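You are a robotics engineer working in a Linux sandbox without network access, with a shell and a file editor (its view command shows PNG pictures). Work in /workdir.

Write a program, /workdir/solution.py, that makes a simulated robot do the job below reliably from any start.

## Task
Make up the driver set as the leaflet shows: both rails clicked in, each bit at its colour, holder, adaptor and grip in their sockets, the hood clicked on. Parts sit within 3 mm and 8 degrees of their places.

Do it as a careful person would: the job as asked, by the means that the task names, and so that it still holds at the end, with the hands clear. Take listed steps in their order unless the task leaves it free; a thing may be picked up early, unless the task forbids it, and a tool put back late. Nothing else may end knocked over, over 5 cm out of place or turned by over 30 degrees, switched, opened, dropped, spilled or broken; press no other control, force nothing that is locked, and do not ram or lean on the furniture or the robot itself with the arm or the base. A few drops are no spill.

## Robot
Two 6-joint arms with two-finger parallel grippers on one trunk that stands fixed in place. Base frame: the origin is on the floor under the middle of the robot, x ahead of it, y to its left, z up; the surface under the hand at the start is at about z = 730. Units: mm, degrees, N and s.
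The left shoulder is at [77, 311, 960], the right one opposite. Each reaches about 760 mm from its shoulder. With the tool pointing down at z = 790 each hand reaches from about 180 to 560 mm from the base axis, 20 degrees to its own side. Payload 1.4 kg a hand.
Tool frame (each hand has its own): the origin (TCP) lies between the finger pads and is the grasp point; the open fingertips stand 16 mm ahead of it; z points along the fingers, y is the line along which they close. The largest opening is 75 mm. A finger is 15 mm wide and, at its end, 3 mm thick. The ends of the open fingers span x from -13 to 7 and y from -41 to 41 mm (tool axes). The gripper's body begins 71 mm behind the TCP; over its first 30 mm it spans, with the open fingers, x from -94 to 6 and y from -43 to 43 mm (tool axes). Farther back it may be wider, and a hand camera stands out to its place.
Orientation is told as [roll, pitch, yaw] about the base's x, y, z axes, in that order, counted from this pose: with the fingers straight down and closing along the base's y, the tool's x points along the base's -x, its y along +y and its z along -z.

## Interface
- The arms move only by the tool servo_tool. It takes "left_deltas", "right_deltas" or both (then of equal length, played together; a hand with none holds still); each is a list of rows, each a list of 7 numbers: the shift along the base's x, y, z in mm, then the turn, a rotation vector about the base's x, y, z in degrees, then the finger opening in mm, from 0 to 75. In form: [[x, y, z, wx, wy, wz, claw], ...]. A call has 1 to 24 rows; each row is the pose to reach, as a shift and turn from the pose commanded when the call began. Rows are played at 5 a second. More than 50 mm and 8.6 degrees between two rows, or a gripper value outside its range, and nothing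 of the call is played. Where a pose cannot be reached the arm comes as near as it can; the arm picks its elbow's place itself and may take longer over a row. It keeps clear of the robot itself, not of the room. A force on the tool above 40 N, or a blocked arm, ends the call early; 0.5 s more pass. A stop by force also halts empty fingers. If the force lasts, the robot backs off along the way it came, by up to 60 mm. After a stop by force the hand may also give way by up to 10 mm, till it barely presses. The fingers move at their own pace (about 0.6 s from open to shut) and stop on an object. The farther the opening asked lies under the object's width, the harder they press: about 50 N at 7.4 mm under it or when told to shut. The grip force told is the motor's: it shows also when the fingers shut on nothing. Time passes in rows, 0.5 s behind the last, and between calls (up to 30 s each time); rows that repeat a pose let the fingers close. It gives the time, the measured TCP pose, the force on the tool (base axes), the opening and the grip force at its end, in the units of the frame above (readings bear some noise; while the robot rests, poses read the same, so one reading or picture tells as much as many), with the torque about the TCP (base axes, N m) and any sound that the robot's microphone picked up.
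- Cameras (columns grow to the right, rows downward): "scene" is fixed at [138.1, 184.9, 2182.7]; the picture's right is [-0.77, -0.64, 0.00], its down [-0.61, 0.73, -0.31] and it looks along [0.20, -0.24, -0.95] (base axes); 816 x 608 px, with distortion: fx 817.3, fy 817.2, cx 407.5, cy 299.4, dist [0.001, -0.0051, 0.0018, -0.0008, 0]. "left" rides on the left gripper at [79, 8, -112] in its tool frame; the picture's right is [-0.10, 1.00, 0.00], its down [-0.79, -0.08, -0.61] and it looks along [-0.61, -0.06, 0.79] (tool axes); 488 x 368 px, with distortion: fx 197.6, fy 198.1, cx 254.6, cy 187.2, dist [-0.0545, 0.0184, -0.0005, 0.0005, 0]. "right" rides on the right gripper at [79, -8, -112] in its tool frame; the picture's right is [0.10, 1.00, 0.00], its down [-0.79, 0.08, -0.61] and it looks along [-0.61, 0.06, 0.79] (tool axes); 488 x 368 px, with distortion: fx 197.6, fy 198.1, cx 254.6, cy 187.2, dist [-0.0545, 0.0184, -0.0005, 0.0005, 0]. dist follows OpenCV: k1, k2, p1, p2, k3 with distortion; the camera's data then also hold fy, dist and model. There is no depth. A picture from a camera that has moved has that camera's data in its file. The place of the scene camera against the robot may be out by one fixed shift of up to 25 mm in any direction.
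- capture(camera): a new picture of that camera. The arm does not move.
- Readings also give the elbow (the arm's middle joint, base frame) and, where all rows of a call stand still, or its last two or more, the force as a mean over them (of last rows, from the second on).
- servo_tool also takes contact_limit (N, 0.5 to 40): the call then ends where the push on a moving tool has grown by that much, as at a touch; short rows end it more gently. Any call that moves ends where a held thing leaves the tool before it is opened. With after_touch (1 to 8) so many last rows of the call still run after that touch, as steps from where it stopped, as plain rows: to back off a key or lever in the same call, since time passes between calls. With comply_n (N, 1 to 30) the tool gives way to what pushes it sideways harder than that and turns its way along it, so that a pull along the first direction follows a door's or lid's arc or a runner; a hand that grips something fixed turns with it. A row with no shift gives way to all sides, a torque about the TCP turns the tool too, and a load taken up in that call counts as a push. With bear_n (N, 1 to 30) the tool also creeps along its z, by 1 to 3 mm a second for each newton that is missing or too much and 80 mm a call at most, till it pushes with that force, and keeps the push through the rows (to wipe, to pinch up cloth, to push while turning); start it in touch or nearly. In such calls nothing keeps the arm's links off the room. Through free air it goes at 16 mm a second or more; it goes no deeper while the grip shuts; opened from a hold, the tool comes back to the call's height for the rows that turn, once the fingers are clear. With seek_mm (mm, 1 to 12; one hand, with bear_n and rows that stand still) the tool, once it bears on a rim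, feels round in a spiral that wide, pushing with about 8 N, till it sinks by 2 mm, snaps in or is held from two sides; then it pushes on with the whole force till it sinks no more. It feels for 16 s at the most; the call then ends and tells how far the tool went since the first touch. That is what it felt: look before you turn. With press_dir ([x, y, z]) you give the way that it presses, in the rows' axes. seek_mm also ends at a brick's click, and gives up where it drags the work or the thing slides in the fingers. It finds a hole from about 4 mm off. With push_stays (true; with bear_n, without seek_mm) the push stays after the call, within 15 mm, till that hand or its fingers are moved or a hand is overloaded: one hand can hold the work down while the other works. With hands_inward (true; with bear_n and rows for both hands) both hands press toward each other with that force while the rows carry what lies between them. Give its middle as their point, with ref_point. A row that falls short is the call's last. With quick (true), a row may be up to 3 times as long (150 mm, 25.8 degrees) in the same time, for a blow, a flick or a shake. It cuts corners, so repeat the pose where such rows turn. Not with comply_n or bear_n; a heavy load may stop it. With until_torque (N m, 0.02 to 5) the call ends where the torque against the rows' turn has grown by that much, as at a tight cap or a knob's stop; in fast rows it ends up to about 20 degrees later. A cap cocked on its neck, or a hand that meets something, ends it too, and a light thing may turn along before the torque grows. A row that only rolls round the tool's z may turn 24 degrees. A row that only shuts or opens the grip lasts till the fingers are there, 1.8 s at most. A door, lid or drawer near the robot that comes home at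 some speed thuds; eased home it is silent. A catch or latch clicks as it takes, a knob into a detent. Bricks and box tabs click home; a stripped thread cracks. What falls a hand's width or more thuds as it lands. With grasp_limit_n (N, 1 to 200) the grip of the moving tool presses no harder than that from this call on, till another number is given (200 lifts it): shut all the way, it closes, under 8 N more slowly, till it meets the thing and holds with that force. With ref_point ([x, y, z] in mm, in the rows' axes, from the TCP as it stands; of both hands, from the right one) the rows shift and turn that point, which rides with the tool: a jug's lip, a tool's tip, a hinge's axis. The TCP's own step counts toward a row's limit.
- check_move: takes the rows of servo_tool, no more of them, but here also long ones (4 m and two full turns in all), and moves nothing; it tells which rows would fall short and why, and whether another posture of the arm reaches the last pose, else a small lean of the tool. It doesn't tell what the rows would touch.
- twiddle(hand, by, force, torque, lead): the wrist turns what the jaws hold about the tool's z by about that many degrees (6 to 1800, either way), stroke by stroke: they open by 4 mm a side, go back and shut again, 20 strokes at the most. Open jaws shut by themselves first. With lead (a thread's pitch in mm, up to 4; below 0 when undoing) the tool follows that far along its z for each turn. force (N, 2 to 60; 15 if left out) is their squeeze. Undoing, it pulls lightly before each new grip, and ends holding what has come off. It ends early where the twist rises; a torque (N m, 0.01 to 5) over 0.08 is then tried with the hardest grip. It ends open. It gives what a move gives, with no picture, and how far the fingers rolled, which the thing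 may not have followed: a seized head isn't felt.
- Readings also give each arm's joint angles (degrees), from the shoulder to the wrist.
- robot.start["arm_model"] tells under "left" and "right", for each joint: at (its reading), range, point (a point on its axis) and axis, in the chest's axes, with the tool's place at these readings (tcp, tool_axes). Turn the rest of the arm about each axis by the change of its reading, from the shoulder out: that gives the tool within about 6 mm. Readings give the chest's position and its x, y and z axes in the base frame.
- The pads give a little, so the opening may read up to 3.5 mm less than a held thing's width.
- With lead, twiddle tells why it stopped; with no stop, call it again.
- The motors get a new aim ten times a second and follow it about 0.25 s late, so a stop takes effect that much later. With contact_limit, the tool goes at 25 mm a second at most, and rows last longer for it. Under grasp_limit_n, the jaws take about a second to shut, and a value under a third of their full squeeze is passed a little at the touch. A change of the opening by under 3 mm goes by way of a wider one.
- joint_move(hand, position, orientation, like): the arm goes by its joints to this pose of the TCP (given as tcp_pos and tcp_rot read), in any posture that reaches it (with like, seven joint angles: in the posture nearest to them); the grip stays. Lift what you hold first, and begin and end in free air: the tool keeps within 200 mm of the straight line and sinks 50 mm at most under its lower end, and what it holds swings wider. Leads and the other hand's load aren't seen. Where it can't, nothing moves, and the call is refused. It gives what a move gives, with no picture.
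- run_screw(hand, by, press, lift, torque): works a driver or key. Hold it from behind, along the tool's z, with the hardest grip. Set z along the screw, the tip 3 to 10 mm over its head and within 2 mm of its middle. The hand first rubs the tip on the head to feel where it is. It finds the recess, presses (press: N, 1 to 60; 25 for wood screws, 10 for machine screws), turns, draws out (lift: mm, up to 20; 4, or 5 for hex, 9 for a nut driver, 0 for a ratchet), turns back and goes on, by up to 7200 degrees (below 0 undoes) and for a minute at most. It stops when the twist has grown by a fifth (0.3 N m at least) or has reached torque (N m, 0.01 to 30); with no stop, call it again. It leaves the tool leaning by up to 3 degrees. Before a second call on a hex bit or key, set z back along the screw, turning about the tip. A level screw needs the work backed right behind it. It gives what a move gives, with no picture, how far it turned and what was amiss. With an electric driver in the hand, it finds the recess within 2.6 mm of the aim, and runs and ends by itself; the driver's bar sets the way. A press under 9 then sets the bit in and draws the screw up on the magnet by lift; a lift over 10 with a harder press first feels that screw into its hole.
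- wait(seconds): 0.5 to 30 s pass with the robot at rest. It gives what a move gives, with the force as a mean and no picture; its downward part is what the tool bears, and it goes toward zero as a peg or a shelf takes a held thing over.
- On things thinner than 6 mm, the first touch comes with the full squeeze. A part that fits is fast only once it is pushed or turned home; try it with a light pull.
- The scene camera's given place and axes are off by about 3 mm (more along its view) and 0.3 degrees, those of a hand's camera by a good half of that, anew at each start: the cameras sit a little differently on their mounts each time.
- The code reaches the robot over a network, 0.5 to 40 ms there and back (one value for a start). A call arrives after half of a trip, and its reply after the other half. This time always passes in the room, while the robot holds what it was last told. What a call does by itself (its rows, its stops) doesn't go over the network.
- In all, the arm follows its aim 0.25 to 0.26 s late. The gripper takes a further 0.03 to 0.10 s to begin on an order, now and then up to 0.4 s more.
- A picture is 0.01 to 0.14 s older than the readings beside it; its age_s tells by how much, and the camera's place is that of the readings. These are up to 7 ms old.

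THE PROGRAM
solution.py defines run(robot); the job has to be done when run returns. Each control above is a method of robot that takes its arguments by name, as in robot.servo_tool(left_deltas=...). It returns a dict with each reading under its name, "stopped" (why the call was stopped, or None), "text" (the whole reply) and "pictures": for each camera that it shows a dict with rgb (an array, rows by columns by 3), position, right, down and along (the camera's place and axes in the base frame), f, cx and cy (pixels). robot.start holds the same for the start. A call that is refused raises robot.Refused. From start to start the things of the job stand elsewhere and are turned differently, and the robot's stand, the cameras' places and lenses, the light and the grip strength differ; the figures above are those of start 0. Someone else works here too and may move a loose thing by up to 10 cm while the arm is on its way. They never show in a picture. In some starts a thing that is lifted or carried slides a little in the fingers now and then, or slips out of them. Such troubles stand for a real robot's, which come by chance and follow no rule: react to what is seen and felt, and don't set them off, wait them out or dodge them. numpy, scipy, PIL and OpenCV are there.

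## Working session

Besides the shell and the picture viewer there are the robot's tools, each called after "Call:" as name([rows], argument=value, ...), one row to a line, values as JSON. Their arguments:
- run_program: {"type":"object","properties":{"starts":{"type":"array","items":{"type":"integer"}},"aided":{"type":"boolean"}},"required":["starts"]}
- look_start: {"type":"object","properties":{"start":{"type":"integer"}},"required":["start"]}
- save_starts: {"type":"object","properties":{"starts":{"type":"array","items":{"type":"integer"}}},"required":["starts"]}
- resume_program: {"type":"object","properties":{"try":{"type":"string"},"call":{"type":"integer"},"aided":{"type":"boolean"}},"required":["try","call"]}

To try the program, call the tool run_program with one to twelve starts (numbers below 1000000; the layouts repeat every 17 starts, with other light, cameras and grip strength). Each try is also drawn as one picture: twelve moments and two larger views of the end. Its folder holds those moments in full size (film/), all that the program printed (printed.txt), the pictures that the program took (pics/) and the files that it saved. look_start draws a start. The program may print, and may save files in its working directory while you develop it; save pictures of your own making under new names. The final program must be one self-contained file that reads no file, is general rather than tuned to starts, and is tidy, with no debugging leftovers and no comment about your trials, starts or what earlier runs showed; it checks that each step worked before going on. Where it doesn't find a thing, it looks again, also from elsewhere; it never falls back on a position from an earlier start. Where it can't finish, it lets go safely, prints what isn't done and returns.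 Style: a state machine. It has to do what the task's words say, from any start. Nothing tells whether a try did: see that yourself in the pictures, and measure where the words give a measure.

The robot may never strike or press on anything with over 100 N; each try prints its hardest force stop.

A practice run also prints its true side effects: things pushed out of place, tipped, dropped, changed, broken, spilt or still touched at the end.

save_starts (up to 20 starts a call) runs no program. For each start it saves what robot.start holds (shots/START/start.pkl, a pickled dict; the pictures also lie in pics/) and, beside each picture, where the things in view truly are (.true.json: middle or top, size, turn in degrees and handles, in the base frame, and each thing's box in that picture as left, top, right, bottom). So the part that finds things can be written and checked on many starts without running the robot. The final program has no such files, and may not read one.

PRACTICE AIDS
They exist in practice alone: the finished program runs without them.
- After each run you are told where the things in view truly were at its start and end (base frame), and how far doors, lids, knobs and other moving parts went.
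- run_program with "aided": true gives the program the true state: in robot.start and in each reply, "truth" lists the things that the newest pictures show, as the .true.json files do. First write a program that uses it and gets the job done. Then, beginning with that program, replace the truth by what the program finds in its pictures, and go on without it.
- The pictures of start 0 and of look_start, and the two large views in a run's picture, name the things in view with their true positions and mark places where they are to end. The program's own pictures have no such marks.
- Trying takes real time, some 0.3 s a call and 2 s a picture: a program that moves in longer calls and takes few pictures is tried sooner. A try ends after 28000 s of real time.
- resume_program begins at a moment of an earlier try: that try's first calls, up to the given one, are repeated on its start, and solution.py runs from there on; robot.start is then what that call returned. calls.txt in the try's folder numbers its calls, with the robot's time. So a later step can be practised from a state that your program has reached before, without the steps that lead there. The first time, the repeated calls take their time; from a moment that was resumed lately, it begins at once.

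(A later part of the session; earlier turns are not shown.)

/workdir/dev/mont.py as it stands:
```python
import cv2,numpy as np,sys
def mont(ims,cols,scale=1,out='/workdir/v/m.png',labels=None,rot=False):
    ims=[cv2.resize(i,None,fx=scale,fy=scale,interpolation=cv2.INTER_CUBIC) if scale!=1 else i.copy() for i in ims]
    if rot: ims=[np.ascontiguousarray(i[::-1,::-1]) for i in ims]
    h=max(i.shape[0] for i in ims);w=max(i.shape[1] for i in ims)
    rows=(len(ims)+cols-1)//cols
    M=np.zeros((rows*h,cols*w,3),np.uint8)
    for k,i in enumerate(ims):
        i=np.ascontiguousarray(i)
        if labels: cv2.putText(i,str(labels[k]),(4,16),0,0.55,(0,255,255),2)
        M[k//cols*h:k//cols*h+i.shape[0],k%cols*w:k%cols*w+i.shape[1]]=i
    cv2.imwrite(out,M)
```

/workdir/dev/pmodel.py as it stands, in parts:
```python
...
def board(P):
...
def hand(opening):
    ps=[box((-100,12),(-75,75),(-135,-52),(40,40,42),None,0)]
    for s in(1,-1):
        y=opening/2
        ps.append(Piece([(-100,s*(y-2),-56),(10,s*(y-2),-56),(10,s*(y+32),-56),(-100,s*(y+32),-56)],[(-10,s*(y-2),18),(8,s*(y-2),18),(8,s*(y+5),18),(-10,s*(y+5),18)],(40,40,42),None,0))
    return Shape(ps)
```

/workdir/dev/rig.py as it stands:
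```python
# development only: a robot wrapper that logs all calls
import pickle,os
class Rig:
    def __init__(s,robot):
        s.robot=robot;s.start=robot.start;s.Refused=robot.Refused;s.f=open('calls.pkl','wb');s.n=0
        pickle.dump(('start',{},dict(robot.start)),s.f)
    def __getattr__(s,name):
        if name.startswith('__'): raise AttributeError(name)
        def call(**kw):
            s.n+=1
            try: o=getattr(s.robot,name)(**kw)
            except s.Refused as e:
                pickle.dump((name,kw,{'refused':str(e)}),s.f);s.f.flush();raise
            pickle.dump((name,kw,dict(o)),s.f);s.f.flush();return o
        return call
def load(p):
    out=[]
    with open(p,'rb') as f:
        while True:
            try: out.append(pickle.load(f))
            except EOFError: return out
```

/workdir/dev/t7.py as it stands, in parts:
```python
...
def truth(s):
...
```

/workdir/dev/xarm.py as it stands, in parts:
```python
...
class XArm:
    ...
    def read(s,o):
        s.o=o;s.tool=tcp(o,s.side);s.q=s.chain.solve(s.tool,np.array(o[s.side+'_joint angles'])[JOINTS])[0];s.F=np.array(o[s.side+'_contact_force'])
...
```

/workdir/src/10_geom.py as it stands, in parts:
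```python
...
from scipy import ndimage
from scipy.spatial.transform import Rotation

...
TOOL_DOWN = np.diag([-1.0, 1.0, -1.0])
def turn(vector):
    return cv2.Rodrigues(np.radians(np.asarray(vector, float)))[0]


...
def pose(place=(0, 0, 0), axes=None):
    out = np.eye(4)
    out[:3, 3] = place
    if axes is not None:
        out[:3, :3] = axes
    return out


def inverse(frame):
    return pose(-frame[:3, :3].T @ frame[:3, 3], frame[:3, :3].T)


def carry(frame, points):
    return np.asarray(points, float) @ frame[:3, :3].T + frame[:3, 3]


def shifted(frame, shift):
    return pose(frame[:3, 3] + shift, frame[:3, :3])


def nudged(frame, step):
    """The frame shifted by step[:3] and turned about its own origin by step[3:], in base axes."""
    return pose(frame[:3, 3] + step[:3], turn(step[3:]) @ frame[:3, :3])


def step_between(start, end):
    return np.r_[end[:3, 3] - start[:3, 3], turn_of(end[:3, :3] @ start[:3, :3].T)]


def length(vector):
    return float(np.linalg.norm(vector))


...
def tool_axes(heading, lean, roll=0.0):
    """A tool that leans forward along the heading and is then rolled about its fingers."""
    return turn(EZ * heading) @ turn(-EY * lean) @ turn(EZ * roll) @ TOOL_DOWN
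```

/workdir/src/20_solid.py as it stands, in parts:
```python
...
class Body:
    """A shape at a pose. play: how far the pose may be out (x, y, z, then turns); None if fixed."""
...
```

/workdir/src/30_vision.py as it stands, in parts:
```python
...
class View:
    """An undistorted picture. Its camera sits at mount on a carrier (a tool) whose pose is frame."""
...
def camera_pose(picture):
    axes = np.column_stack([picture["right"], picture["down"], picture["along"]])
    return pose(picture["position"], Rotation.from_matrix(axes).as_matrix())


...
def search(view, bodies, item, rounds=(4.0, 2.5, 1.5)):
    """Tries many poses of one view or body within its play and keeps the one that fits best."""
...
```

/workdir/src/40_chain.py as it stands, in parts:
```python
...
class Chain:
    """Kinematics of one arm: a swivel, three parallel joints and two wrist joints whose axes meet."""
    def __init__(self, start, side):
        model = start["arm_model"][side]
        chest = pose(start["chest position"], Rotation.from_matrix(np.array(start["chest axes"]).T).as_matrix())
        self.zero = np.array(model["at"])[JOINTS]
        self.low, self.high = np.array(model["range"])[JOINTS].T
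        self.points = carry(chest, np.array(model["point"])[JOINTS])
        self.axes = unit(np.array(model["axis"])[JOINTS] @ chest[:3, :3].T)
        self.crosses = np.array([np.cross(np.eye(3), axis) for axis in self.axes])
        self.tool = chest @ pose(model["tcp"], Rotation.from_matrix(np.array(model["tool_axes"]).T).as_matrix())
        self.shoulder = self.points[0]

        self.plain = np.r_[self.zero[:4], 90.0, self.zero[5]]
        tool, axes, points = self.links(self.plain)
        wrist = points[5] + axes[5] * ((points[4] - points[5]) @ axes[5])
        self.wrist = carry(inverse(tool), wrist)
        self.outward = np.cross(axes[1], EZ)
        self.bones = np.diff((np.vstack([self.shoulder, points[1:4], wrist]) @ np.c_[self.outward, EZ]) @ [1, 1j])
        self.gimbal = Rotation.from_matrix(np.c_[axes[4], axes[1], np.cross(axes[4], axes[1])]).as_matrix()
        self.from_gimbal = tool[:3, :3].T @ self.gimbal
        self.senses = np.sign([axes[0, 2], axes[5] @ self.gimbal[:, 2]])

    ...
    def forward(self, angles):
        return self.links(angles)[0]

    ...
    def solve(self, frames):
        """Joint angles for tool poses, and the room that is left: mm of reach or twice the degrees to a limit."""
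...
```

```bash
cd /workdir; cat > src/50_arm.py <<'EOF'


# ---------------------------------------------------------------------------------------------
# One arm. "tool" is the pose that the motors tell, "true" the pose that the pictures have shown.
# ---------------------------------------------------------------------------------------------

LAG = np.array([0.27, 1.42, 0.72, 0.68, 0.72, 0.68])        # how far friction holds each joint back
DROOP = np.array([0.0, 0.2, 0.05, 0.0, 0.0, 0.0])           # where in that band gravity leaves it
JERK = np.array([0.16, 0.17, 0.28, 0.13, 0.13, 0.13])       # how uncertain a joint's stop is
MOUNTS = {side: pose((79.0, 7.5 * s, -112.4), turn_z @ turn((0, 0, 0)))
          for side, s, turn_z in ()}


class Sag:
    """Learns from pictures how far the hand truly is from its readings, posture by posture."""

    STEADY = np.array([0.8, 1.0, 1.2, 2.0, 1.8, 1.8]) ** 2
    CHANGING = np.array([0.25, 0.5, 0.6, 0.9, 0.7, 0.5]) ** 2
    SLACK = np.array([0.15, 0.1, 0.1, 0.2, 0.1, 0.1]) ** 2
    FRAME = np.diag([3.0, 3.0, 3.0, 0.3, 0.3, 0.3]) ** 2
    SPAN = np.array([45.0, 35.0, 45.0, 45.0, 40.0, 70.0])

    def __init__(self, chain):
        self.chain = chain
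        self.travel = 0.0
        self.looks = []

    def site(self, angles, travel):
        return angles, self.chain.rates(angles), travel

    def likeness(self, these, those):
        (qa, ja, ta), (qb, jb, tb) = ([np.array(column) for column in zip(*sites)] for sites in (these, those))
        near = np.exp(-0.5 * np.sum(((qa[:, None] - qb) / self.SPAN) ** 2, axis=2))[..., None]
        recent = np.exp(-np.abs(ta[:, None] - tb) / 4.0)[..., None]
        joints = self.STEADY + near * self.CHANGING + recent * self.SLACK
        blocks = np.einsum("aij,abj,bkj->aibk", ja, joints, jb)
        blocks += (0.5 + 0.5 * near[:, None]) * self.FRAME[None, :, None, :]
        return blocks.reshape(6 * len(these), 6 * len(those))

    def learn(self, angles, error, spread):
        self.looks = self.looks[-44:] + [(self.site(angles, self.travel), error, spread)]
        sites, errors, spreads = zip(*self.looks)
        self.inverse = np.linalg.inv(self.likeness(sites, sites) + block_diag(*spreads))
        self.weights = self.inverse @ np.concatenate(errors)

    def expect(self, angles, travel=0.0):
        """The likely error at these angles, reached after that much more travel, and its covariance."""
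        here = [self.site(angles, self.travel + travel)]
        own = self.likeness(here, here)
        if not self.looks:
            return np.zeros(6), own
        shared = self.likeness(here, [look[0] for look in self.looks])
        return shared @ self.weights, own - shared @ self.inverse @ shared.T


class Arm:
    def __init__(self, robot, side):
        self.robot, self.side = robot, side
        self.chain = Chain(robot.start, side)
        self.sag = Sag(self.chain)
        self.angles = self.chain.zero
        self.take(robot.start)
        self.aim, self.command, self.claw = self.tool, self.angles, self.opening
        self.told_mount = inverse(self.tool) @ camera_pose(robot.start["pictures"][side])
        self.mount = self.told_mount
        self.lag = LAG.copy()

    def take(self, reply):
        rot = Rotation.from_euler("xyz", reply[self.side + "_tcp_rot"], degrees=True).as_matrix()
        self.note(pose(reply[self.side + "_tcp_pos"], rot @ TOOL_DOWN),
                  np.array(reply[self.side + "_joint angles"])[JOINTS])
        self.force = np.array(reply[self.side + "_contact_force"])
        self.opening = reply[self.side + "_opening"]
        self.reply = reply

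    def note(self, tool, rough):
        """Sharpens the rounded joint angles with the tool's pose."""
        rates = self.chain.rates(rough)
        angles = rough + np.linalg.solve(rates.T @ rates + np.eye(6),
                                         rates.T @ step_between(self.chain.forward(rough), tool))
        self.sag.travel += np.abs(angles - self.angles).max()
        self.angles, self.tool = angles, self.chain.forward(angles)

    @property
    def true(self):
        return nudged(self.tool, self.sag.expect(self.angles)[0])

    def angles_for(self, frame):
        """The joint readings at which the hand truly has this pose."""
        angles = self.chain.solve(frame)[0]
        for _ in range(3):
            error = self.sag.expect(angles, np.abs(angles - self.angles).max())[0]
            angles = self.chain.solve(nudged(frame, -error))[0]
        return np.clip(angles, self.chain.low + 2, self.chain.high - 2)

    def send(self, commands, claws=None, **options):
        """Plays rows given as joint commands. Tells whether they ran to their end."""
        frames = self.chain.forward(np.array(commands))
        claws = np.broadcast_to(self.claw if claws is None else claws, len(frames))
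        for first in range(0, len(frames), 24):
            last = min(first + 24, len(frames)) - 1
            rows = [step_between(self.aim, frames[k]).tolist() + [float(claws[k])] for k in range(first, last + 1)]
            self.take(self.robot.servo_tool(**{self.side + "_deltas": rows}, **options))
            self.aim, self.command, self.claw = frames[last], np.array(commands[last]), float(claws[last])
            if self.reply["stopped"]:
                self.aim, self.command = self.tool, self.angles
                return False
        return True

    def rows_along(self, path, pace=1.0, ease=True):
        """Rows for a path of joint angles: paced, and set ahead of each joint by its friction."""
        path = np.array(path)
        frames = self.chain.forward(path)
        steps = np.array([step_between(a, b) for a, b in zip(frames, frames[1:])])
        cost = np.hypot(np.linalg.norm(steps[:, :3], axis=1) / 42, np.linalg.norm(steps[:, 3:], axis=1) / 7.5)
        along = np.r_[0, np.cumsum(cost + 1e-6)]
        marks = [along[-1]]
        while marks[-1] > 0:
            marks.append(marks[-1] - min(pace, 0.06 * 2.2 ** (len(marks) - 1) if ease else pace))
        marks = (np.array(marks[-2::-1]) - marks[-1]) * along[-1] / (along[-1] - marks[-1])
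        wanted = np.array([np.interp(marks, along, column) for column in path.T]).T
        lead, rows = np.clip(self.command - self.angles + DROOP, -self.lag, self.lag), []
        for before, angles in zip(np.vstack([path[0], wanted]), wanted):
            lead = np.clip(lead + 8 * (angles - before), -self.lag, self.lag)
            rows.append(angles + lead - DROOP)
        return rows

    def within_limits(self, rows):
        """The same rows, with more put between any two that lie too far apart."""
        out = [self.command]
        for row in rows:
            step = step_between(*self.chain.forward(np.array([out[-1], row])))
            count = int(max(length(step[:3]) / 47, length(step[3:]) / 8.2)) + 1
            out += list(np.linspace(out[-1], row, count + 1)[1:])
        return out[1:]

    def line(self, start, goal):
        """Joint angles along the straight line between two postures."""
        first, last = self.chain.forward(np.array([start, goal]))
        step = step_between(first, last)
        shares = np.linspace(0, 1, int(length(step[:3]) / 10 + length(step[3:]) / 3) + 2)
        return list(self.chain.solve([nudged(first, step * share) for share in shares])[0][1:])

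    def follow(self, path, claw=None, pace=1.0, rest=True, **options):
        rows = self.rows_along([self.angles] + list(path), pace, ease=rest)
        if rest:
            rows += [rows[-1], 0.3 * rows[-1] + 0.7 * (path[-1] - DROOP)]
        return self.send(self.within_limits(rows), claw, **options)

    def move(self, *frames, **options):
        """Takes the hand along straight lines through these true poses."""
        path = [self.angles]
        for frame in frames:
            path += self.line(path[-1], self.angles_for(frame))
        return self.follow(path[1:], **options)

    def trim(self, point, wish, weights):
        """A small step (shift of a point on the tool, turn) by those joints that can make it most exactly."""
        rates = self.chain.rates(self.angles, point) * np.asarray(weights)[:, None]
        wish, best = wish * weights, (np.inf, None)
        for chosen in itertools.product((0.0, 1.0), repeat=6):
            some = rates * chosen
            step = np.linalg.solve(some.T @ some + 0.02 * np.eye(6), some.T @ wish)
            cost = np.sum((some @ step - wish) ** 2) + np.sum((some * JERK) ** 2)
            best = min(best, (cost, step), key=lambda pair: pair[0])
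        step = best[1]
        moving = np.abs(step) > 0.04
        if not moving.any():
            return False
        goal, lead = self.angles + step - DROOP, np.sign(step) * moving * self.lag
        before = self.angles
        rows = [goal + lead - 0.6 * step, goal + lead - 0.2 * step, goal + lead, goal + lead, goal + 0.2 * lead]
        self.send(self.within_limits(rows))
        self.last_trim = step, self.angles - before
        return True

    def set_claw(self, claw, **options):
        self.send([self.command], claw, **options)

    def reset_aim(self, frame):
        """Goes to a pose in free air by a call that makes the commanded pose known again."""
        command = self.angles_for(frame) - DROOP
        aim = self.chain.forward(command)
        rot = Rotation.from_matrix(aim[:3, :3] @ TOOL_DOWN).as_euler("xyz", degrees=True)
        self.take(self.robot.joint_move(hand=self.side, position=aim[:3, 3].tolist(), orientation=rot.tolist(),
                                        like=np.insert(command, 2, 0).tolist()))
        self.aim, self.command = aim, command

    def picture(self):
        """A view from the hand's camera, at the pose that is expected and with the play that this has."""
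        picture = self.robot.capture(camera=self.side)["pictures"][self.side]
        self.note(camera_pose(picture) @ inverse(self.told_mount), self.angles)
        error, spread = self.sag.expect(self.angles)
        view = View(picture, nudged(self.tool, error), self.mount)
        view.play = np.linalg.inv(2 * spread + np.diag([0.5, 0.5, 0.5, 0.2, 0.2, 0.2]) ** 2)
        return view

    def learn(self, view):
        self.sag.learn(self.angles, step_between(self.tool, view.frame),
                       4 * view.spread + np.diag([0.1, 0.1, 0.1, 0.04, 0.04, 0.04]) ** 2)
EOF
python3 - <<'EOF'
import re
s=open('/workdir/src/50_arm.py').read()
s=s.replace('''MOUNTS = {side: pose((79.0, 7.5 * s, -112.4), turn_z @ turn((0, 0, 0)))
          for side, s, turn_z in ()}
''','')
open('/workdir/src/50_arm.py','w').write(s)
s=open('/workdir/src/10_geom.py').read()
s=s.replace("from scipy.spatial","from scipy.linalg import block_diag\nfrom scipy.spatial")
open('/workdir/src/10_geom.py','w').write(s)
EOF
cat > dev/x2.py <<'EOF'
from lib import *
from rig import *
import pmodel,t5
PB=pickle.load(open('/workdir/v/P.pkl','rb'));PF,NOM=pickle.load(open('/workdir/v/PF.pkl','rb'))
BOARD=pmodel.board(PB)
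def locate(A,case,extra=()):
    v=A.picture();pri={v:v.frame};g=v.frame
    bs=[Body(BOARD,case),Body(pmodel.hand(A.opening),np.eye(4),on_hand=True,used=False)]+list(extra)
    if np.trace(np.linalg.inv(v.play)[:3,:3])>9: search(v,bs,v)
    fit([v],bs,(4,2,1.5),pri)
    if bs[0].match>.5: A.learn(v)
    A.surprise=step_between(g,v.frame);A.match=bs[0].match
    return v
EOF
cat > solution.py <<'EOF'
import sys;sys.path.insert(0,'/workdir/dev')
from x2 import *
def run(robot):
    robot=Rig(robot);out=open('out.txt','w')
    def P(*a): print(*a,file=out,flush=True)
    th={t['name']:t for t in robot.start['truth']}
    c=np.array(th['red collar bit']['centre'])-[40,260,25];case=pose(c)
    R=Arm(robot,'right');R.mount=NOM['right'];rng=np.random.default_rng(1)
    T0=pose(c+(-20,-20,130),tool_axes(25,20))
    R.move(T0,claw=30);locate(R,case);P('first',R.surprise,R.match)
    for k in range(7):
        T=pose(c+(rng.uniform(-20,10),rng.uniform(-80,80),70),tool_axes(rng.uniform(0,50),rng.uniform(15,30)))
        t=R.reply['t'];qg=R.angles_for(T);R.move(shifted(T,(0,0,50)),T);P('move t %.1f'%(R.reply['t']-t),'dq',R.angles-qg);q=R.angles
        locate(R,case);P('   creep',R.angles-q,'surprise',R.surprise,'%.2f'%R.match,'err',step_between(T,R.true))
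        for i in range(3):
            tip=carry(R.true,[0,0,30]);wish=step_between(R.true,T);wish[:3]=carry(T,[0,0,30])-tip
            if not R.trim(tip,wish,[1,1,.3,.25,.25,.15]): P('   notrim');break
            locate(R,case);P('   trim',*R.last_trim,'surprise',R.surprise[:3],'tiperr',carry(R.true,[0,0,30])-carry(T,[0,0,30]))
    R.move(shifted(T,(0,0,100)))
EOF
```

```text
(no output)
```

Call:
run_program(starts=[1,5], aided=true)

```text
start 1: the program ran to its end; ended at 51 s after 49 calls; force stops 0; side effects: none; picture: runs/006_start1/film.png
truly, at the start (base frame, mm): red collar bit middle [510.0, 180.0, 765.0], turned -90.0 degrees; orange collar bit middle [450.0, 140.0, 765.0], turned -90.0 degrees; yellow collar bit middle [510.0, 100.0, 765.0], turned -90.0 degrees; green collar bit middle [450.0, 220.0, 765.0], turned -90.0 degrees; blue collar bit middle [450.0, 100.0, 765.0], turned -90.0 degrees; purple collar bit middle [510.0, 140.0, 765.0], turned -90.0 degrees; pink collar bit middle [450.0, 180.0, 765.0], turned -90.0 degrees; white collar bit middle [510.0, 220.0, 765.0], turned -90.0 degrees; silver bit holder middle [435.0, -315.0, 767.0], turned -90.0 degrees; gold socket adaptor middle [356.0, -278.0, 752.0], turned -84.0 degrees; stubby grip middle [412.0, -364.0, 765.0], turned 132.0 degrees; bit rail middle [645.0, -58.0, 747.0], turned 115.0 degrees; bit rail middle [594.0, -197.0, 747.0], turned 99.0 degrees; clear hood middle [530.0, -335.0, 770.0], turned -90.0 degrees; driver case middle [470.0, -80.0, 749.0], turned -90.0 degrees; driver set board middle [510.0, -80.0, 742.0], turned -90.0 degrees
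truly, at the end (base frame, mm): red collar bit middle [510.0, 180.0, 765.0], turned -90.0 degrees; orange collar bit middle [450.0, 140.0, 765.0], turned -90.0 degrees; yellow collar bit middle [510.0, 100.0, 765.0], turned -90.0 degrees; green collar bit middle [450.0, 220.0, 765.0], turned -90.0 degrees; blue collar bit middle [450.0, 100.0, 765.0], turned -90.0 degrees; purple collar bit middle [510.0, 140.0, 765.0], turned -90.0 degrees; pink collar bit middle [450.0, 180.0, 765.0], turned -90.0 degrees; white collar bit middle [510.0, 220.0, 765.0], turned -90.0 degrees; silver bit holder middle [435.0, -315.0, 767.0], turned -90.0 degrees; gold socket adaptor middle [356.0, -278.0, 752.0], turned -84.0 degrees; stubby grip middle [412.0, -364.0, 765.0], turned 132.0 degrees; bit rail middle [645.0, -58.0, 747.0], turned 115.0 degrees; bit rail middle [594.0, -197.0, 747.0], turned 99.0 degrees; clear hood middle [530.0, -335.0, 770.0], turned -90.0 degrees; driver case middle [470.0, -80.0, 749.0], turned -90.0 degrees; driver set board middle [510.0, -80.0, 742.0], turned -90.0 degrees

start 5: the program ran to its end; ended at 52 s after 49 calls; force stops 0; side effects: none; picture: runs/006_start5/film.png
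truly, at the start (base frame, mm): red collar bit middle [560.0, 180.0, 765.0], turned -90.0 degrees; orange collar bit middle [500.0, 140.0, 765.0], turned -90.0 degrees; yellow collar bit middle [560.0, 100.0, 765.0], turned -90.0 degrees; green collar bit middle [500.0, 220.0, 765.0], turned -90.0 degrees; blue collar bit middle [500.0, 100.0, 765.0], turned -90.0 degrees; purple collar bit middle [560.0, 140.0, 765.0], turned -90.0 degrees; pink collar bit middle [500.0, 180.0, 765.0], turned -90.0 degrees; white collar bit middle [560.0, 220.0, 765.0], turned -90.0 degrees; silver bit holder middle [485.0, -315.0, 767.0], turned -90.0 degrees; gold socket adaptor middle [386.0, -280.0, 752.0], turned 68.0 degrees; stubby grip middle [440.0, -424.0, 765.0], turned -9.0 degrees; bit rail middle [674.0, -15.0, 747.0], turned 30.0 degrees; bit rail middle [667.0, -236.0, 747.0], turned -88.0 degrees; clear hood middle [576.0, -318.0, 770.0], turned -105.0 degrees; driver case middle [520.0, -80.0, 749.0], turned -90.0 degrees; driver set board middle [560.0, -80.0, 742.0], turned -90.0 degrees
truly, at the end (base frame, mm): red collar bit middle [560.0, 180.0, 765.0], turned -90.0 degrees; orange collar bit middle [500.0, 140.0, 765.0], turned -90.0 degrees; yellow collar bit middle [560.0, 100.0, 765.0], turned -90.0 degrees; green collar bit middle [500.0, 220.0, 765.0], turned -90.0 degrees; blue collar bit middle [500.0, 100.0, 765.0], turned -90.0 degrees; purple collar bit middle [560.0, 140.0, 765.0], turned -90.0 degrees; pink collar bit middle [500.0, 180.0, 765.0], turned -90.0 degrees; white collar bit middle [560.0, 220.0, 765.0], turned -90.0 degrees; silver bit holder middle [485.0, -315.0, 767.0], turned -90.0 degrees; gold socket adaptor middle [386.0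, -280.0, 752.0], turned 68.0 degrees; stubby grip middle [440.0, -424.0, 765.0], turned -9.0 degrees; bit rail middle [674.0, -15.0, 747.0], turned 30.0 degrees; bit rail middle [667.0, -236.0, 747.0], turned -88.0 degrees; clear hood middle [576.0, -318.0, 770.0], turned -105.0 degrees; driver case middle [520.0, -80.0, 749.0], turned -90.0 degrees; driver set board middle [560.0, -80.0, 742.0], turned -90.0 degrees
```

```bash
cd /workdir; cat runs/006_start*/out.txt
```

```text
first [-3.74 -5.69 -3.17  0.53  2.72  0.58] 0.8719420009352897
move t 2.8 dq [ 0.02 -0.05 -0.74  0.88 -0.13 -0.13]
   creep [ 0.02 -0.09  0.03  0.05  0.    0.03] surprise [ 0.6  -1.09 -2.35 -0.21  0.51  0.15] 0.83 err [ 0.81 -0.16  1.29 -0.22  0.63  0.32]
   trim [0.   0.   0.   0.   0.   0.32] [ 0.04  0.05 -0.07  0.03  0.02  0.  ] surprise [ 0.2  -0.56 -0.37] tiperr [ 0.44 -0.17  1.14]
   trim [0.  0.  0.  0.  0.  0.3] [ 0.04  0.04 -0.   -0.02 -0.01  0.09] surprise [ 0.6  -0.15 -0.12] tiperr [ 0.38 -0.12  1.21]
   trim [0.   0.   0.   0.   0.   0.24] [ 0.03  0.09 -0.06 -0.04  0.04  0.08] surprise [ 0.17 -0.24 -0.19] tiperr [0.42 0.01 1.19]
move t 3.1 dq [-0.1  -0.24 -0.23  0.42  0.31 -0.06]
   creep [ 0.09 -0.05 -0.07  0.01  0.01  0.08] surprise [ 1.05 -2.88 -0.41 -0.07  0.16 -0.15] 0.88 err [ 2.22 -3.42  2.78 -0.27 -0.14 -0.3 ]
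   trim [ 0.    0.26  0.    0.   -1.44 -0.81] [-0.03  0.06  0.05  0.01 -1.4  -0.86] surprise [ 0.22 -0.16 -0.19] tiperr [0.35 0.13 2.59]
   trim [0.  0.2 0.  0.  0.  0. ] [ 0.01  0.05  0.03 -0.03  0.05  0.01] surprise [ 0.19 -0.14 -0.1 ] tiperr [0.33 0.17 2.52]
   trim [0.   0.19 0.   0.   0.   0.  ] [-0.03  0.06  0.03 -0.03 -0.01 -0.05] surprise [ 0.05 -0.07 -0.11] tiperr [0.31 0.15 2.45]
move t 2.4 dq [ 0.04  0.04 -0.31  0.29  0.23  0.3 ]
   creep [ 0.05 -0.08 -0.03  0.05 -0.01  0.04] surprise [ 0.67 -0.19  0.5   0.07  0.11 -0.11] 0.91 err [ 1.29  0.31  1.94 -0.    0.05 -0.42]
   trim [0.   0.35 0.   0.   0.   0.29] [-0.03  0.43 -0.04  0.04  0.04  0.28] surprise [ 0.15 -0.38 -0.09] tiperr [ 0.13  0.11 -0.66]
   notrim
move t 2.8 dq [ 0.08 -0.23 -0.09  0.08 -0.1  -0.16]
   creep [ 0.01 -0.07  0.03  0.05 -0.01  0.04] surprise [-0.49  1.14  0.85  0.03 -0.07  0.06] 0.87 err [-0.58  2.18  3.37  0.2  -0.21  0.31]
   trim [0.   0.38 0.   0.   0.79 0.65] [ 0.13  0.48 -0.12  0.    0.99  0.68] surprise [ 0.48 -0.81 -0.38] tiperr [ 0.25 -0.63  0.28]
   trim [0.   0.   0.   0.   0.   0.71] [-0.01  0.09 -0.04 -0.08  0.02  0.69] surprise [-0.19 -0.14  0.02] tiperr [ 0.15 -0.06  0.25]
   notrim
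move t 2.5 dq [ 0.04 -0.28  0.13  0.05  0.24  0.19]
   creep [ 0.02 -0.06 -0.02  0.02 -0.01  0.04] surprise [ 0.69 -0.46  0.58  0.04 -0.11 -0.2 ] 0.90 err [ 0.63 -0.59  2.51 -0.01 -0.33 -0.42]
   trim [0.   0.24 0.   0.   0.   1.1 ] [-0.04  0.11  0.02 -0.02  0.09  1.1 ] surprise [ 0.3   0.45 -0.08] tiperr [0.45 0.09 2.1 ]
   trim [0.   0.2  0.   0.   0.   0.16] [-0.12  0.15 -0.03 -0.07 -0.   -0.06] surprise [-0.2   0.64 -0.2 ] tiperr [ 0.29 -0.04  1.48]
   notrim
move t 2.6 dq [ 0.18 -0.03 -0.15  0.32  0.2   0.24]
   creep [ 0.01 -0.1   0.02  0.05 -0.    0.02] surprise [-0.71  0.93 -0.94  0.06  0.15  0.22] 0.84 err [-1.45  1.78  0.18 -0.03  0.23  0.07]
   trim [ 0.    0.    0.    0.    0.   -2.34] [ 0.06  0.05 -0.03 -0.03  0.07 -2.43] surprise [-0.2  -0.24 -0.68] tiperr [-0.73  0.11  0.15]
   trim [ 0.    0.    0.    0.    0.   -0.36] [-0.    0.09  0.01 -0.05  0.04 -0.44] surprise [ 0.1  -0.06 -0.19] tiperr [-0.57 -0.16  0.25]
   notrim
move t 2.4 dq [ 0.13 -0.35  0.21 -0.05  0.11  0.12]
   creep [ 0.02 -0.07 -0.06  0.03 -0.    0.03] surprise [ 0.57 -0.83  0.    0.11  0.34 -0.01] 0.89 err [ 0.21  0.25  2.71  0.22 -0.03 -0.05]
   trim [ 0.    0.21  0.    0.    0.   -0.17] [-0.09  0.26  0.09 -0.01 -0.08 -0.11] surprise [-0.04  0.25 -0.58] tiperr [-0.47 -0.13  0.56]
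   trim [ 0.    0.    0.    0.    0.   -0.15] [ 0.04  0.09 -0.01  0.01  0.05 -0.06] surprise [ 0.36 -0.43 -0.19] tiperr [-0.4  -0.04  0.55]
   trim [ 0.    0.    0.    0.    0.   -0.19] [-0.01  0.07  0.04 -0.03 -0.03 -0.41] surprise [ 0.24 -0.28  0.25] tiperr [-0.17 -0.32  0.59]
first [-3.5  -0.59  0.12 -0.58  0.25 -1.07] 0.888566421799153
move t 2.8 dq [ 0.08 -0.29 -0.28  0.43 -0.04  0.13]
   creep [-0.02  0.03 -0.07 -0.04 -0.   -0.01] surprise [ 0.25 -1.24 -1.42 -0.26  0.29  0.03] 0.87 err [ 0.67 -0.07  2.34 -0.05  0.13  0.01]
   trim [0.   0.23 0.   0.   0.   0.55] [ 0.07 -0.01  0.05  0.01 -0.01  0.5 ] surprise [ 0.47 -0.82 -0.39] tiperr [0.5  0.29 2.26]
   trim [0.   0.21 0.   0.   0.   0.  ] [ 0.03  0.02  0.04 -0.01 -0.   -0.02] surprise [ 0.24 -0.42 -0.14] tiperr [0.47 0.3  2.15]
   trim [0.  0.2 0.  0.  0.  0. ] [-0.05  0.04  0.05 -0.01  0.03 -0.  ] surprise [-0.21  0.3  -0.02] tiperr [0.48 0.21 2.01]
move t 3.3 dq [ 0.   -0.16 -0.15  0.13  0.05  0.04]
   creep [ 0.01  0.08 -0.13 -0.08 -0.01 -0.  ] surprise [ 0.14 -1.66 -0.22 -0.05  0.01 -0.01] 0.88 err [ 1.61 -1.    1.76  0.03 -0.27 -0.05]
   trim [0.   0.22 0.   0.   0.   1.89] [0.03 0.15 0.13 0.09 0.12 1.79] surprise [ 0.2  -0.31 -0.04] tiperr [ 0.22 -0.26 -0.19]
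   trim [0.   0.   0.   0.   0.   0.31] [-0.09 -0.1   0.13  0.07 -0.07  0.34] surprise [-0.37  0.09 -0.17] tiperr [ 0.08 -0.05 -0.16]
   notrim
move t 2.5 dq [-0.09  0.07 -0.42  0.39  0.13  0.41]
   creep [-0.01  0.05 -0.1  -0.04 -0.02  0.  ] surprise [ 0.81 -1.26  1.21  0.11  0.15 -0.28] 0.90 err [ 2.23 -1.77  2.42  0.15  0.1  -0.79]
   trim [ 0.    0.4   0.    0.   -0.54  0.72] [-0.04  0.33  0.1   0.13 -0.37  0.66] surprise [ 0.27 -0.27 -0.4 ] tiperr [ 0.4  -0.65 -0.97]
   trim [0.   0.   0.   0.   0.   0.78] [-0.07 -0.08  0.12  0.05  0.06  0.69] surprise [-0.1   0.38 -0.41] tiperr [ 0.1  -0.15 -0.94]
   notrim
move t 2.9 dq [ 0.29 -0.41  0.48 -0.28  0.23  0.22]
   creep [-0.02 -0.01 -0.02  0.01 -0.    0.01] surprise [ 0.38  0.35  0.57  0.02 -0.01 -0.06] 0.88 err [-0.77  1.91  2.23  0.05 -0.33 -0.07]
   trim [ 0.    0.    0.    0.    0.   -2.29] [ 0.11 -0.06  0.06 -0.01  0.03 -2.13] surprise [ 0.28 -0.81 -0.3 ] tiperr [-0.18  0.36  2.27]
   trim [ 0.    0.    0.    0.    0.   -0.37] [-0.09 -0.04  0.05  0.03 -0.08 -0.47] surprise [-0.46  0.47  0.02] tiperr [-0.03  0.01  2.32]
   notrim
move t 2.5 dq [ 0.05 -0.12 -0.01  0.01  0.03  0.17]
   creep [ 0.02 -0.01 -0.01  0.03 -0.01 -0.01] surprise [ 1.98 -0.77  1.22  0.07 -0.26 -0.19] 0.91 err [ 1.97 -0.09  2.32  0.16 -0.38 -0.28]
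   trim [0.   0.   0.   0.46 0.   1.16] [-0.08 -0.    0.03  0.59  0.03  1.23] surprise [-0.51 -0.13 -0.99] tiperr [-0.95 -0.47  1.14]
   trim [ 0.    0.    0.   -0.22  0.    0.  ] [-0.    0.01  0.06 -0.09  0.05 -0.  ] surprise [-0.12 -0.12 -0.02] tiperr [-0.72 -0.31  1.2 ]
   trim [ 0.    0.    0.   -0.16  0.    0.  ] [-0.01  0.01  0.06  0.01  0.01  0.01] surprise [ 0.05 -0.14 -0.08] tiperr [-0.67 -0.26  1.29]
move t 2.6 dq [ 0.05 -0.26  0.23 -0.03  0.11  0.25]
   creep [-0.01  0.04 -0.12 -0.03 -0.01  0.01] surprise [-0.93  0.53 -1.07  0.01  0.19  0.08] 0.84 err [-0.86  0.75  0.26  0.11  0.05 -0.16]
   trim [ 0.    0.    0.    0.    0.   -1.19] [ 0.06 -0.11  0.15  0.05  0.11 -1.01] surprise [ 0.01 -0.13 -0.16] tiperr [-0.59  0.04  0.33]
   trim [ 0.   0.   0.   0.   0.  -0.3] [ 0.01 -0.07  0.11  0.05 -0.02 -0.4 ] surprise [ 0.07 -0.18 -0.01] tiperr [-0.38 -0.21  0.38]
   notrim
move t 2.4 dq [ 0.07 -0.2   0.04  0.09  0.14 -0.05]
   creep [ 0.    0.04 -0.09 -0.08 -0.01  0.02] surprise [ 0.4  -0.68  0.08  0.12  0.24  0.01] 0.91 err [ 0.81 -0.22  1.74  0.09 -0.05  0.06]
   trim [0.   0.2  0.   0.   0.   0.61] [-0.02 -0.06  0.4  -0.18 -0.03  0.56] surprise [-0.08 -0.08 -0.4 ] tiperr [0.37 0.02 0.29]
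   trim [0.   0.   0.   0.   0.   0.16] [ 0.   -0.04  0.11  0.08  0.03  0.17] surprise [-0.05 -0.01 -0.14] tiperr [0.37 0.13 0.32]
   notrim
```

```bash
cd /workdir; sed -i 's/4 \* view.spread + np.diag(\[0.1, 0.1, 0.1, 0.04, 0.04, 0.04\]) \*\* 2/view.spread + np.diag([0.05, 0.05, 0.05, 0.02, 0.02, 0.02]) ** 2/' src/50_arm.py
cat >> dev/x2.py <<'EOF'
class X:
    def __init__(s,robot,arms=None):
        s.robot=robot=Rig(robot);s.out=open('out.txt','w');s.shots=[]
        s.th=robot.start['truth']
        s.c=np.array(s.find('red collar bit')['centre'])-[40,260,25];s.case=pose(s.c)
        s.R=Arm(robot,'right');s.L=Arm(robot,'left')
        for A in(s.R,s.L): A.mount=NOM[A.side]
    def find(s,n,k=0): return [t for t in s.th if t['name']==n][k]
    def P(s,*a): print(*a,file=s.out,flush=True)
    def look(s,A,tag=''):
        v=locate(A,s.case);s.shots.append((tag,A.side,v.image.astype(np.uint8),v.f,v.centre,v.frame,A.mount,A.opening,A.match,s.L.true,s.R.true,s.robot.n));pickle.dump(s.shots,open('shots.pkl','wb'));return v
    def snap(s,A,tag=''):
        v=A.picture();s.shots.append((tag,A.side,v.image.astype(np.uint8),v.f,v.centre,v.frame,A.mount,A.opening,0,s.L.true,s.R.true,s.robot.n));pickle.dump(s.shots,open('shots.pkl','wb'));return v
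    def align(s,A,T,point=(0,0,0),w=(1,1,.3,.25,.25,.15),n=3,tol=.5):
        for i in range(n+1):
            s.look(A,'align');tip=carry(A.true,point);wish=step_between(A.true,T);wish[:3]=carry(T,point)-tip
            if i==n or length(wish[:3]*w[:3])<tol or not A.trim(tip,wish,np.array(w)): break
        s.P('  aligned',i,-wish,'%.2f'%A.match)
    def pick(s,A,T,width,up=60):
        A.move(shifted(T,(0,0,100)),claw=min(75,width+22));s.look(A,'over');A.move(shifted(T,(0,0,45)));s.look(A,'over');A.move(T,pace=.3);s.align(A,T,w=(1,1,1,.25,.25,.15),tol=1.2,n=2)
        A.set_claw(0);s.look(A,'closed');s.P('closed',A.opening,A.reply[A.side+'_finger_force'],A.force,step_between(T,A.true));G=A.true
        A.move(shifted(G,(0,0,up)),pace=.4);s.look(A,'lifted');s.P('lifted',A.opening,A.reply['stopped'])
        return G
    def say(s,A):
        t=A.reply['text'].split('chest axes')[1].split('\n',1)
        return t[1].replace('\n',' | ') if len(t)>1 else ''
EOF
cat > solution.py <<'EOF'
import sys;sys.path.insert(0,'/workdir/dev')
from x2 import *
def run(robot):
    x=X(robot);L,R,c,P=x.L,x.R,x.c,x.P
    # close looks at the empty case
    T=pose(c+(0,0,130),tool_axes(35,20));R.move(T,claw=60);x.look(R)
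    for d,h,l in (((30,-20,62),10,45),((35,60,62),25,48),((30,-70,62),5,45),((10,70,55),75,35)):
        R.move(pose(c+d,tool_axes(h,l)));x.look(R,'case')
    R.move(shifted(R.true,(0,0,70)))
    for n,k,ds in (('bit rail',1,[((20,0,50),25,45),((0,0,45),-10,35)]),('gold socket adaptor',0,[((35,0,75),15,45)]),('stubby grip',0,[((35,0,75),-5,45)]),('silver bit holder',0,[((35,0,78),5,45)]),('clear hood',0,[((-40,0,75),0,35),((-30,40,70),0,45),((-10,0,110),-20,10)])):
        p=np.array(x.find(n,k)['centre']);P(n,x.find(n,k))
        for d,h,l in ds:
            T=pose(p+d,tool_axes(h,l));R.move(shifted(R.true,(0,0,max(0,880-R.true[2,3]))),pose((*T[:2,3],880),T[:3,:3]),T);x.look(R,n)
    R.move(shifted(R.true,(0,0,60)),pose((380,-280,930),tool_axes(0,10)))
    r=x.find('bit rail',0);p=np.array(r['centre']);P(r)
    T=pose(p+(0,0,12),tool_axes(r['yaw']+90+90 if 0 else r['yaw']+180,10))
    G=x.pick(L,T,16,up=120)
    # show it to the other camera
    V=pose((450,-60,930),tool_axes(60,50));R.move(V,claw=75);x.snap(R)
    spot=carry(V,(62,-5,-20));P('spot',spot)
    for h,l,roll in ((-50,20,0),(-50,20,60),(-60,55,80),(-60,60,0)):
        T=pose(spot,tool_axes(h,l,roll));P(L.chain.solve(T));L.move(T);x.snap(R,'show');x.snap(L,'own')
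    L.move(shifted(L.true,(0,120,0)))
EOF
python3 - <<'EOF'
import sys;sys.path.insert(0,'/workdir/dev')
from t7 import *
for x in truth(11): print(x['name'],x['centre'],x.get('yaw'))
V=pose((450,-60,930),tool_axes(60,50));print(carry(V,(62,-5,-20)),carry(V,(79,-8,-112)),carry(V,(0,40,16)),carry(V,(0,-40,16)))
EOF
```

```text
red collar bit [510.0, 280.0, 765.0] -90.0
orange collar bit [450.0, 240.0, 765.0] -90.0
yellow collar bit [510.0, 200.0, 765.0] -90.0
green collar bit [450.0, 320.0, 765.0] -90.0
blue collar bit [450.0, 200.0, 765.0] -90.0
purple collar bit [510.0, 240.0, 765.0] -90.0
pink collar bit [450.0, 280.0, 765.0] -90.0
white collar bit [510.0, 320.0, 765.0] -90.0
silver bit holder [435.0, -215.0, 767.0] -90.0
gold socket adaptor [391.0, -97.0, 762.0] 104.0
stubby grip [389.0, -304.0, 765.0] -168.0
bit rail [572.0, 124.0, 747.0] -131.0
bit rail [593.0, -62.0, 747.0] -22.0
clear hood [556.0, -258.0, 770.0] -48.0
driver case [470.0, 20.0, 749.0] -90.0
driver set board [510.0, 20.0, 742.0] -90.0
[ 426.74 -110.28  895.36] [ 388.64 -182.28  941.47] [421.49 -29.39 919.72] [490.77 -69.39 919.72]
```

```bash
cd /workdir; python3 - <<'EOF'
s=open('solution.py').read()
s=s[:s.index("    # show it")].replace("up=120","up=50")
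s+='''    held=inverse(G)@pose(p-(0,0,7),turn(EZ*(r['yaw']+180)))
    for Y in (pose(c+(7,47,5),turn(EZ*90)),pose(c+(7,47,5),turn(-EZ*90))): P(L.chain.solve(Y@inverse(held)))
    Y=pose(c+(7,47,5),turn(EZ*90)) if L.chain.solve(pose(c+(7,47,5),turn(EZ*90))@inverse(held))[1]>L.chain.solve(pose(c+(7,47,5),turn(-EZ*90))@inverse(held))[1] else pose(c+(7,47,5),turn(-EZ*90))
    T=Y@inverse(held);L.move(shifted(T,(0,0,60)),shifted(T,(0,0,35)));x.look(L,'above');L.move(shifted(T,(0,0,12)),pace=.3);x.align(L,shifted(T,(0,0,10)),held[:3,3],(1,1,.3,.8,.5,.8))
    P('N',x.robot.n)
    L.move(shifted(T,(0,0,-3)),pace=.1);x.look(L,'down');P('down',step_between(T,L.true),L.force,x.say(L))
    for dz in (-6,-10,-15,-20):
        L.move(shifted(T,(0,0,dz)),pace=.1,rest=False);x.look(L,'press');P('press',dz,step_between(T,L.true),L.force,L.opening,x.say(L))
    L.move(T,pace=.2);L.set_claw(24);L.move(shifted(T,(0,0,50)),pace=.3);x.look(L,'after');L.move(pose(c+(10,47,70),tool_axes(-30,40)));x.look(L,'after')
    L.move(shifted(L.true,(0,0,80)))
'''
s=s.replace("tool_axes(r['yaw']+90+90 if 0 else r['yaw']+180,10)","tool_axes(r['yaw'],10)").replace("turn(EZ*(r['yaw']+180))","turn(EZ*r['yaw'])")
open('solution.py','w').write(s)
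import sys;sys.path.insert(0,'/workdir/dev')
from lib import *
C=Chain(pickle.load(open('shots/11/start.pkl','rb')),'left')
for h in(-131,49):
  for l in (10,20): print(h,l,C.solve(pose((572,124,759),tool_axes(h,l))),C.solve(pose((477,67,764),tool_axes(-90,l)))[1],C.solve(pose((477,67,764),tool_axes(90,l)))[1])
EOF
```

```text
-131 10 (array([  20.39,   85.14,   13.78,   84.64,   80.65, -110.9 ]), array(-6.52)) 55.25935384860878 -0.031751033316368193
-131 20 (array([  17.45,   85.37,   13.78,   89.13,   71.73, -114.89]), array(-23.73)) 75.46742553565531 -8.757381346040802
49 10 (array([17.57, 85.16, 13.78, 77.05, 99.16, 66.25]), array(-7.65)) 55.25935384860878 -0.031751033316368193
49 20 (array([ 20.51,  75.37,  33.64,  63.73, 108.68,  68.32]), array(7.73)) 75.46742553565531 -8.757381346040802
```

```bash
cd /workdir; python3 - <<'EOF'
s=open('solution.py').read()
s=s.replace("tool_axes(r['yaw'],10)","tool_axes(r['yaw']+180,25)").replace("turn(EZ*r['yaw'])","turn(EZ*(r['yaw']+180))")
s=s.replace("T=pose(p+(0,0,12)","T=pose(p+(0,0,13)")
open('solution.py','w').write(s)
EOF
```

```text
(no output)
```

Call:
run_program(starts=[11], aided=true)

```text
start 11: the program ran to its end; ended at 94 s after 68 calls; force stops 0; side effects: none; picture: runs/007_start11/film.png
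truly, at the start (base frame, mm): red collar bit middle [510.0, 280.0, 765.0], turned -90.0 degrees; orange collar bit middle [450.0, 240.0, 765.0], turned -90.0 degrees; yellow collar bit middle [510.0, 200.0, 765.0], turned -90.0 degrees; green collar bit middle [450.0, 320.0, 765.0], turned -90.0 degrees; blue collar bit middle [450.0, 200.0, 765.0], turned -90.0 degrees; purple collar bit middle [510.0, 240.0, 765.0], turned -90.0 degrees; pink collar bit middle [450.0, 280.0, 765.0], turned -90.0 degrees; white collar bit middle [510.0, 320.0, 765.0], turned -90.0 degrees; silver bit holder middle [435.0, -215.0, 767.0], turned -90.0 degrees; gold socket adaptor middle [391.0, -97.0, 762.0], turned 104.0 degrees; stubby grip middle [389.0, -304.0, 765.0], turned -168.0 degrees; bit rail middle [572.0, 124.0, 747.0], turned -131.0 degrees; bit rail middle [593.0, -62.0, 747.0], turned -22.0 degrees; clear hood middle [556.0, -258.0, 770.0], turned -48.0 degrees; driver case middle [470.0, 20.0, 749.0], turned -90.0 degrees; driver set board middle [510.0, 20.0, 742.0], turned -90.0 degrees
truly, at the end (base frame, mm): yellow collar bit middle [510.0, 200.0, 765.0], turned -90.0 degrees; blue collar bit middle [450.0, 200.0, 765.0], turned -90.0 degrees; purple collar bit middle [510.0, 240.0, 765.0], turned -90.0 degrees; silver bit holder middle [435.0, -215.0, 767.0], turned -90.0 degrees; gold socket adaptor middle [391.0, -97.0, 762.0], turned 104.0 degrees; stubby grip middle [389.0, -304.0, 765.0], turned -168.0 degrees; bit rail middle [478.0, 65.0, 758.0], turned 89.0 degrees; bit rail middle [593.0, -62.0, 747.0], turned -22.0 degrees; clear hood middle [556.0, -258.0, 770.0], turned -48.0 degrees; driver case middle [470.0, 20.0, 749.0], turned -90.0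 degrees; driver set board middle [510.0, 20.0, 742.0], turned -90.0 degrees; driver set leaflet middle [774.0, -87.0, 863.0], turned -92.0 degrees
```

```bash
cd /workdir; cat runs/007_start11/out.txt; cat > dev/show.py <<'EOF'
from lib import *
def shots(run): return pickle.load(open(f'/workdir/runs/{run}/shots.pkl','rb'))
def asview(s):
    v=View.__new__(View);v.image=s[2].astype(np.float32);v.f,v.centre,v.frame,v.mount=s[3:7];v.valid=np.zeros(v.image.shape[:2],bool);v.valid[12:-12,12:-12]=1;v.play=None;return v
def img(s,scale=2,crop=None,gamma=.7):
    im=(255*(s[2]/255)**gamma).astype(np.uint8)[::-1,::-1,::-1]
    if crop: im=im[crop[1]:crop[3],crop[0]:crop[2]]
    return cv2.resize(np.ascontiguousarray(im),None,fx=scale,fy=scale,interpolation=cv2.INTER_CUBIC)
if __name__=='__main__':
    S=shots(sys.argv[1])
    if len(sys.argv)==2: print([(i,s[0],round(s[8],2)) for i,s in enumerate(S)])
    else:
        ks=eval(sys.argv[2]);sc=float(sys.argv[3]);crop=eval(sys.argv[5]) if len(sys.argv)>5 else None
        mont([img(S[k],sc,crop) for k in ks],int(sys.argv[4]),1,'/workdir/v/a.png',[f'{k} {S[k][0]}' for k in ks])
EOF
python3 dev/show.py 007_start11
```

```text
bit rail {'name': 'bit rail', 'centre': [593.0, -62.0, 747.0], 'size': [88.0, 16.0, 14.0], 'yaw': -22.0, 'tilt': 0, 'foot_top_z': [740.0, 754.0]}
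gold socket adaptor {'name': 'gold socket adaptor', 'centre': [391.0, -97.0, 762.0], 'size': [13.0, 13.0, 45.0], 'yaw': 104.0, 'tilt': 0, 'foot_top_z': [740.0, 785.0]}
stubby grip {'name': 'stubby grip', 'centre': [389.0, -304.0, 765.0], 'size': [20.0, 20.0, 50.0], 'yaw': -168.0, 'tilt': 0, 'foot_top_z': [740.0, 790.0]}
silver bit holder {'name': 'silver bit holder', 'centre': [435.0, -215.0, 767.0], 'size': [12.0, 12.0, 54.0], 'yaw': -90.0, 'tilt': 0, 'foot_top_z': [740.0, 794.0]}
clear hood {'name': 'clear hood', 'centre': [556.0, -258.0, 770.0], 'size': [200.0, 58.0, 60.0], 'yaw': -48.0, 'tilt': 0, 'foot_top_z': [740.0, 800.0]}
{'name': 'bit rail', 'centre': [572.0, 124.0, 747.0], 'size': [88.0, 16.0, 14.0], 'yaw': -131.0, 'tilt': 0, 'foot_top_z': [740.0, 754.0]}
  aligned 2 [-0.99  0.12 -1.43  0.6  -0.19 -0.51] 0.77
closed 15.1 55.1 [-0.5  0.9 -0.2] [-1.31  0.24 -1.36  0.58 -0.08 -0.52]
lifted 15.1 None
(array([ 32.51,  68.6 ,  47.08,  78.75, 111.24, 124.64]), array(-13.28))
(array([ 25.64,  51.36,  80.77,  36.16,  67.2 , -62.58]), array(85.67))
  aligned 2 [-0.32 -0.25  2.43  0.29 -0.23 -0.37] 0.81
N 51
down [ 0.47 -1.29  5.02  0.01 -0.18  0.29] [-0.6 -0.5  4.3] 
press -6 [ 0.78 -1.48  4.87 -0.04 -0.26  0.21] [-5.8  2.2  6.7] 15.1 
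press -10 [ 1.34 -1.66  4.88 -0.09 -0.41  0.12] [-1.6  1.1  8.1] 15.1 
press -15 [ 1.43 -1.83  4.75 -0.16 -0.44  0.11] [-2.9  0.9  9.6] 15.1 
press -20 [ 1.38 -2.19  4.46 -0.3  -0.47  0.1 ] [-2.5 -0.2 12.7] 15.1 
[(0, '', np.float64(0.87)), (1, 'case', np.float64(0.58)), (2, 'case', np.float64(0.66)), (3, 'case', np.float64(0.6)), (4, 'case', np.float64(0.83)), (5, 'bit rail', np.float64(0.95)), (6, 'bit rail', np.float64(0.9)), (7, 'gold socket adaptor', np.float64(0.7)), (8, 'stubby grip', np.float64(0.79)), (9, 'silver bit holder', np.float64(0.76)), (10, 'clear hood', np.float64(0.94)), (11, 'clear hood', np.float64(0.92)), (12, 'clear hood', np.float64(0.85)), (13, 'over', np.float64(0.7)), (14, 'over', np.float64(0.76)), (15, 'align', np.float64(0.76)), (16, 'align', np.float64(0.78)), (17, 'align', np.float64(0.77)), (18, 'closed', np.float64(0.77)), (19, 'lifted', np.float64(0.74)), (20, 'above', np.float64(0.78)), (21, 'align', np.float64(0.81)), (22, 'align', np.float64(0.81)), (23, 'align', np.float64(0.81)), (24, 'down', np.float64(0.78)), (25, 'press', np.float64(0.78)), (26, 'press', np.float64(0.78)), (27, 'press', np.float64(0.79)), (28, 'press', np.float64(0.8)), (29, 'after', np.float64(0.78)), (30, 'after', np.float64(0.61))]
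```

```bash
cd /workdir; python3 dev/show.py 007_start11 "[1,2,3,4]" 2 2 "(60,120,460,380)"; cp v/a.png v/b.png;  python3 dev/show.py 007_start11 "[5,6,7,8,9,30]" 2 2 "(60,120,460,380)"
```

```text
(no output)
```

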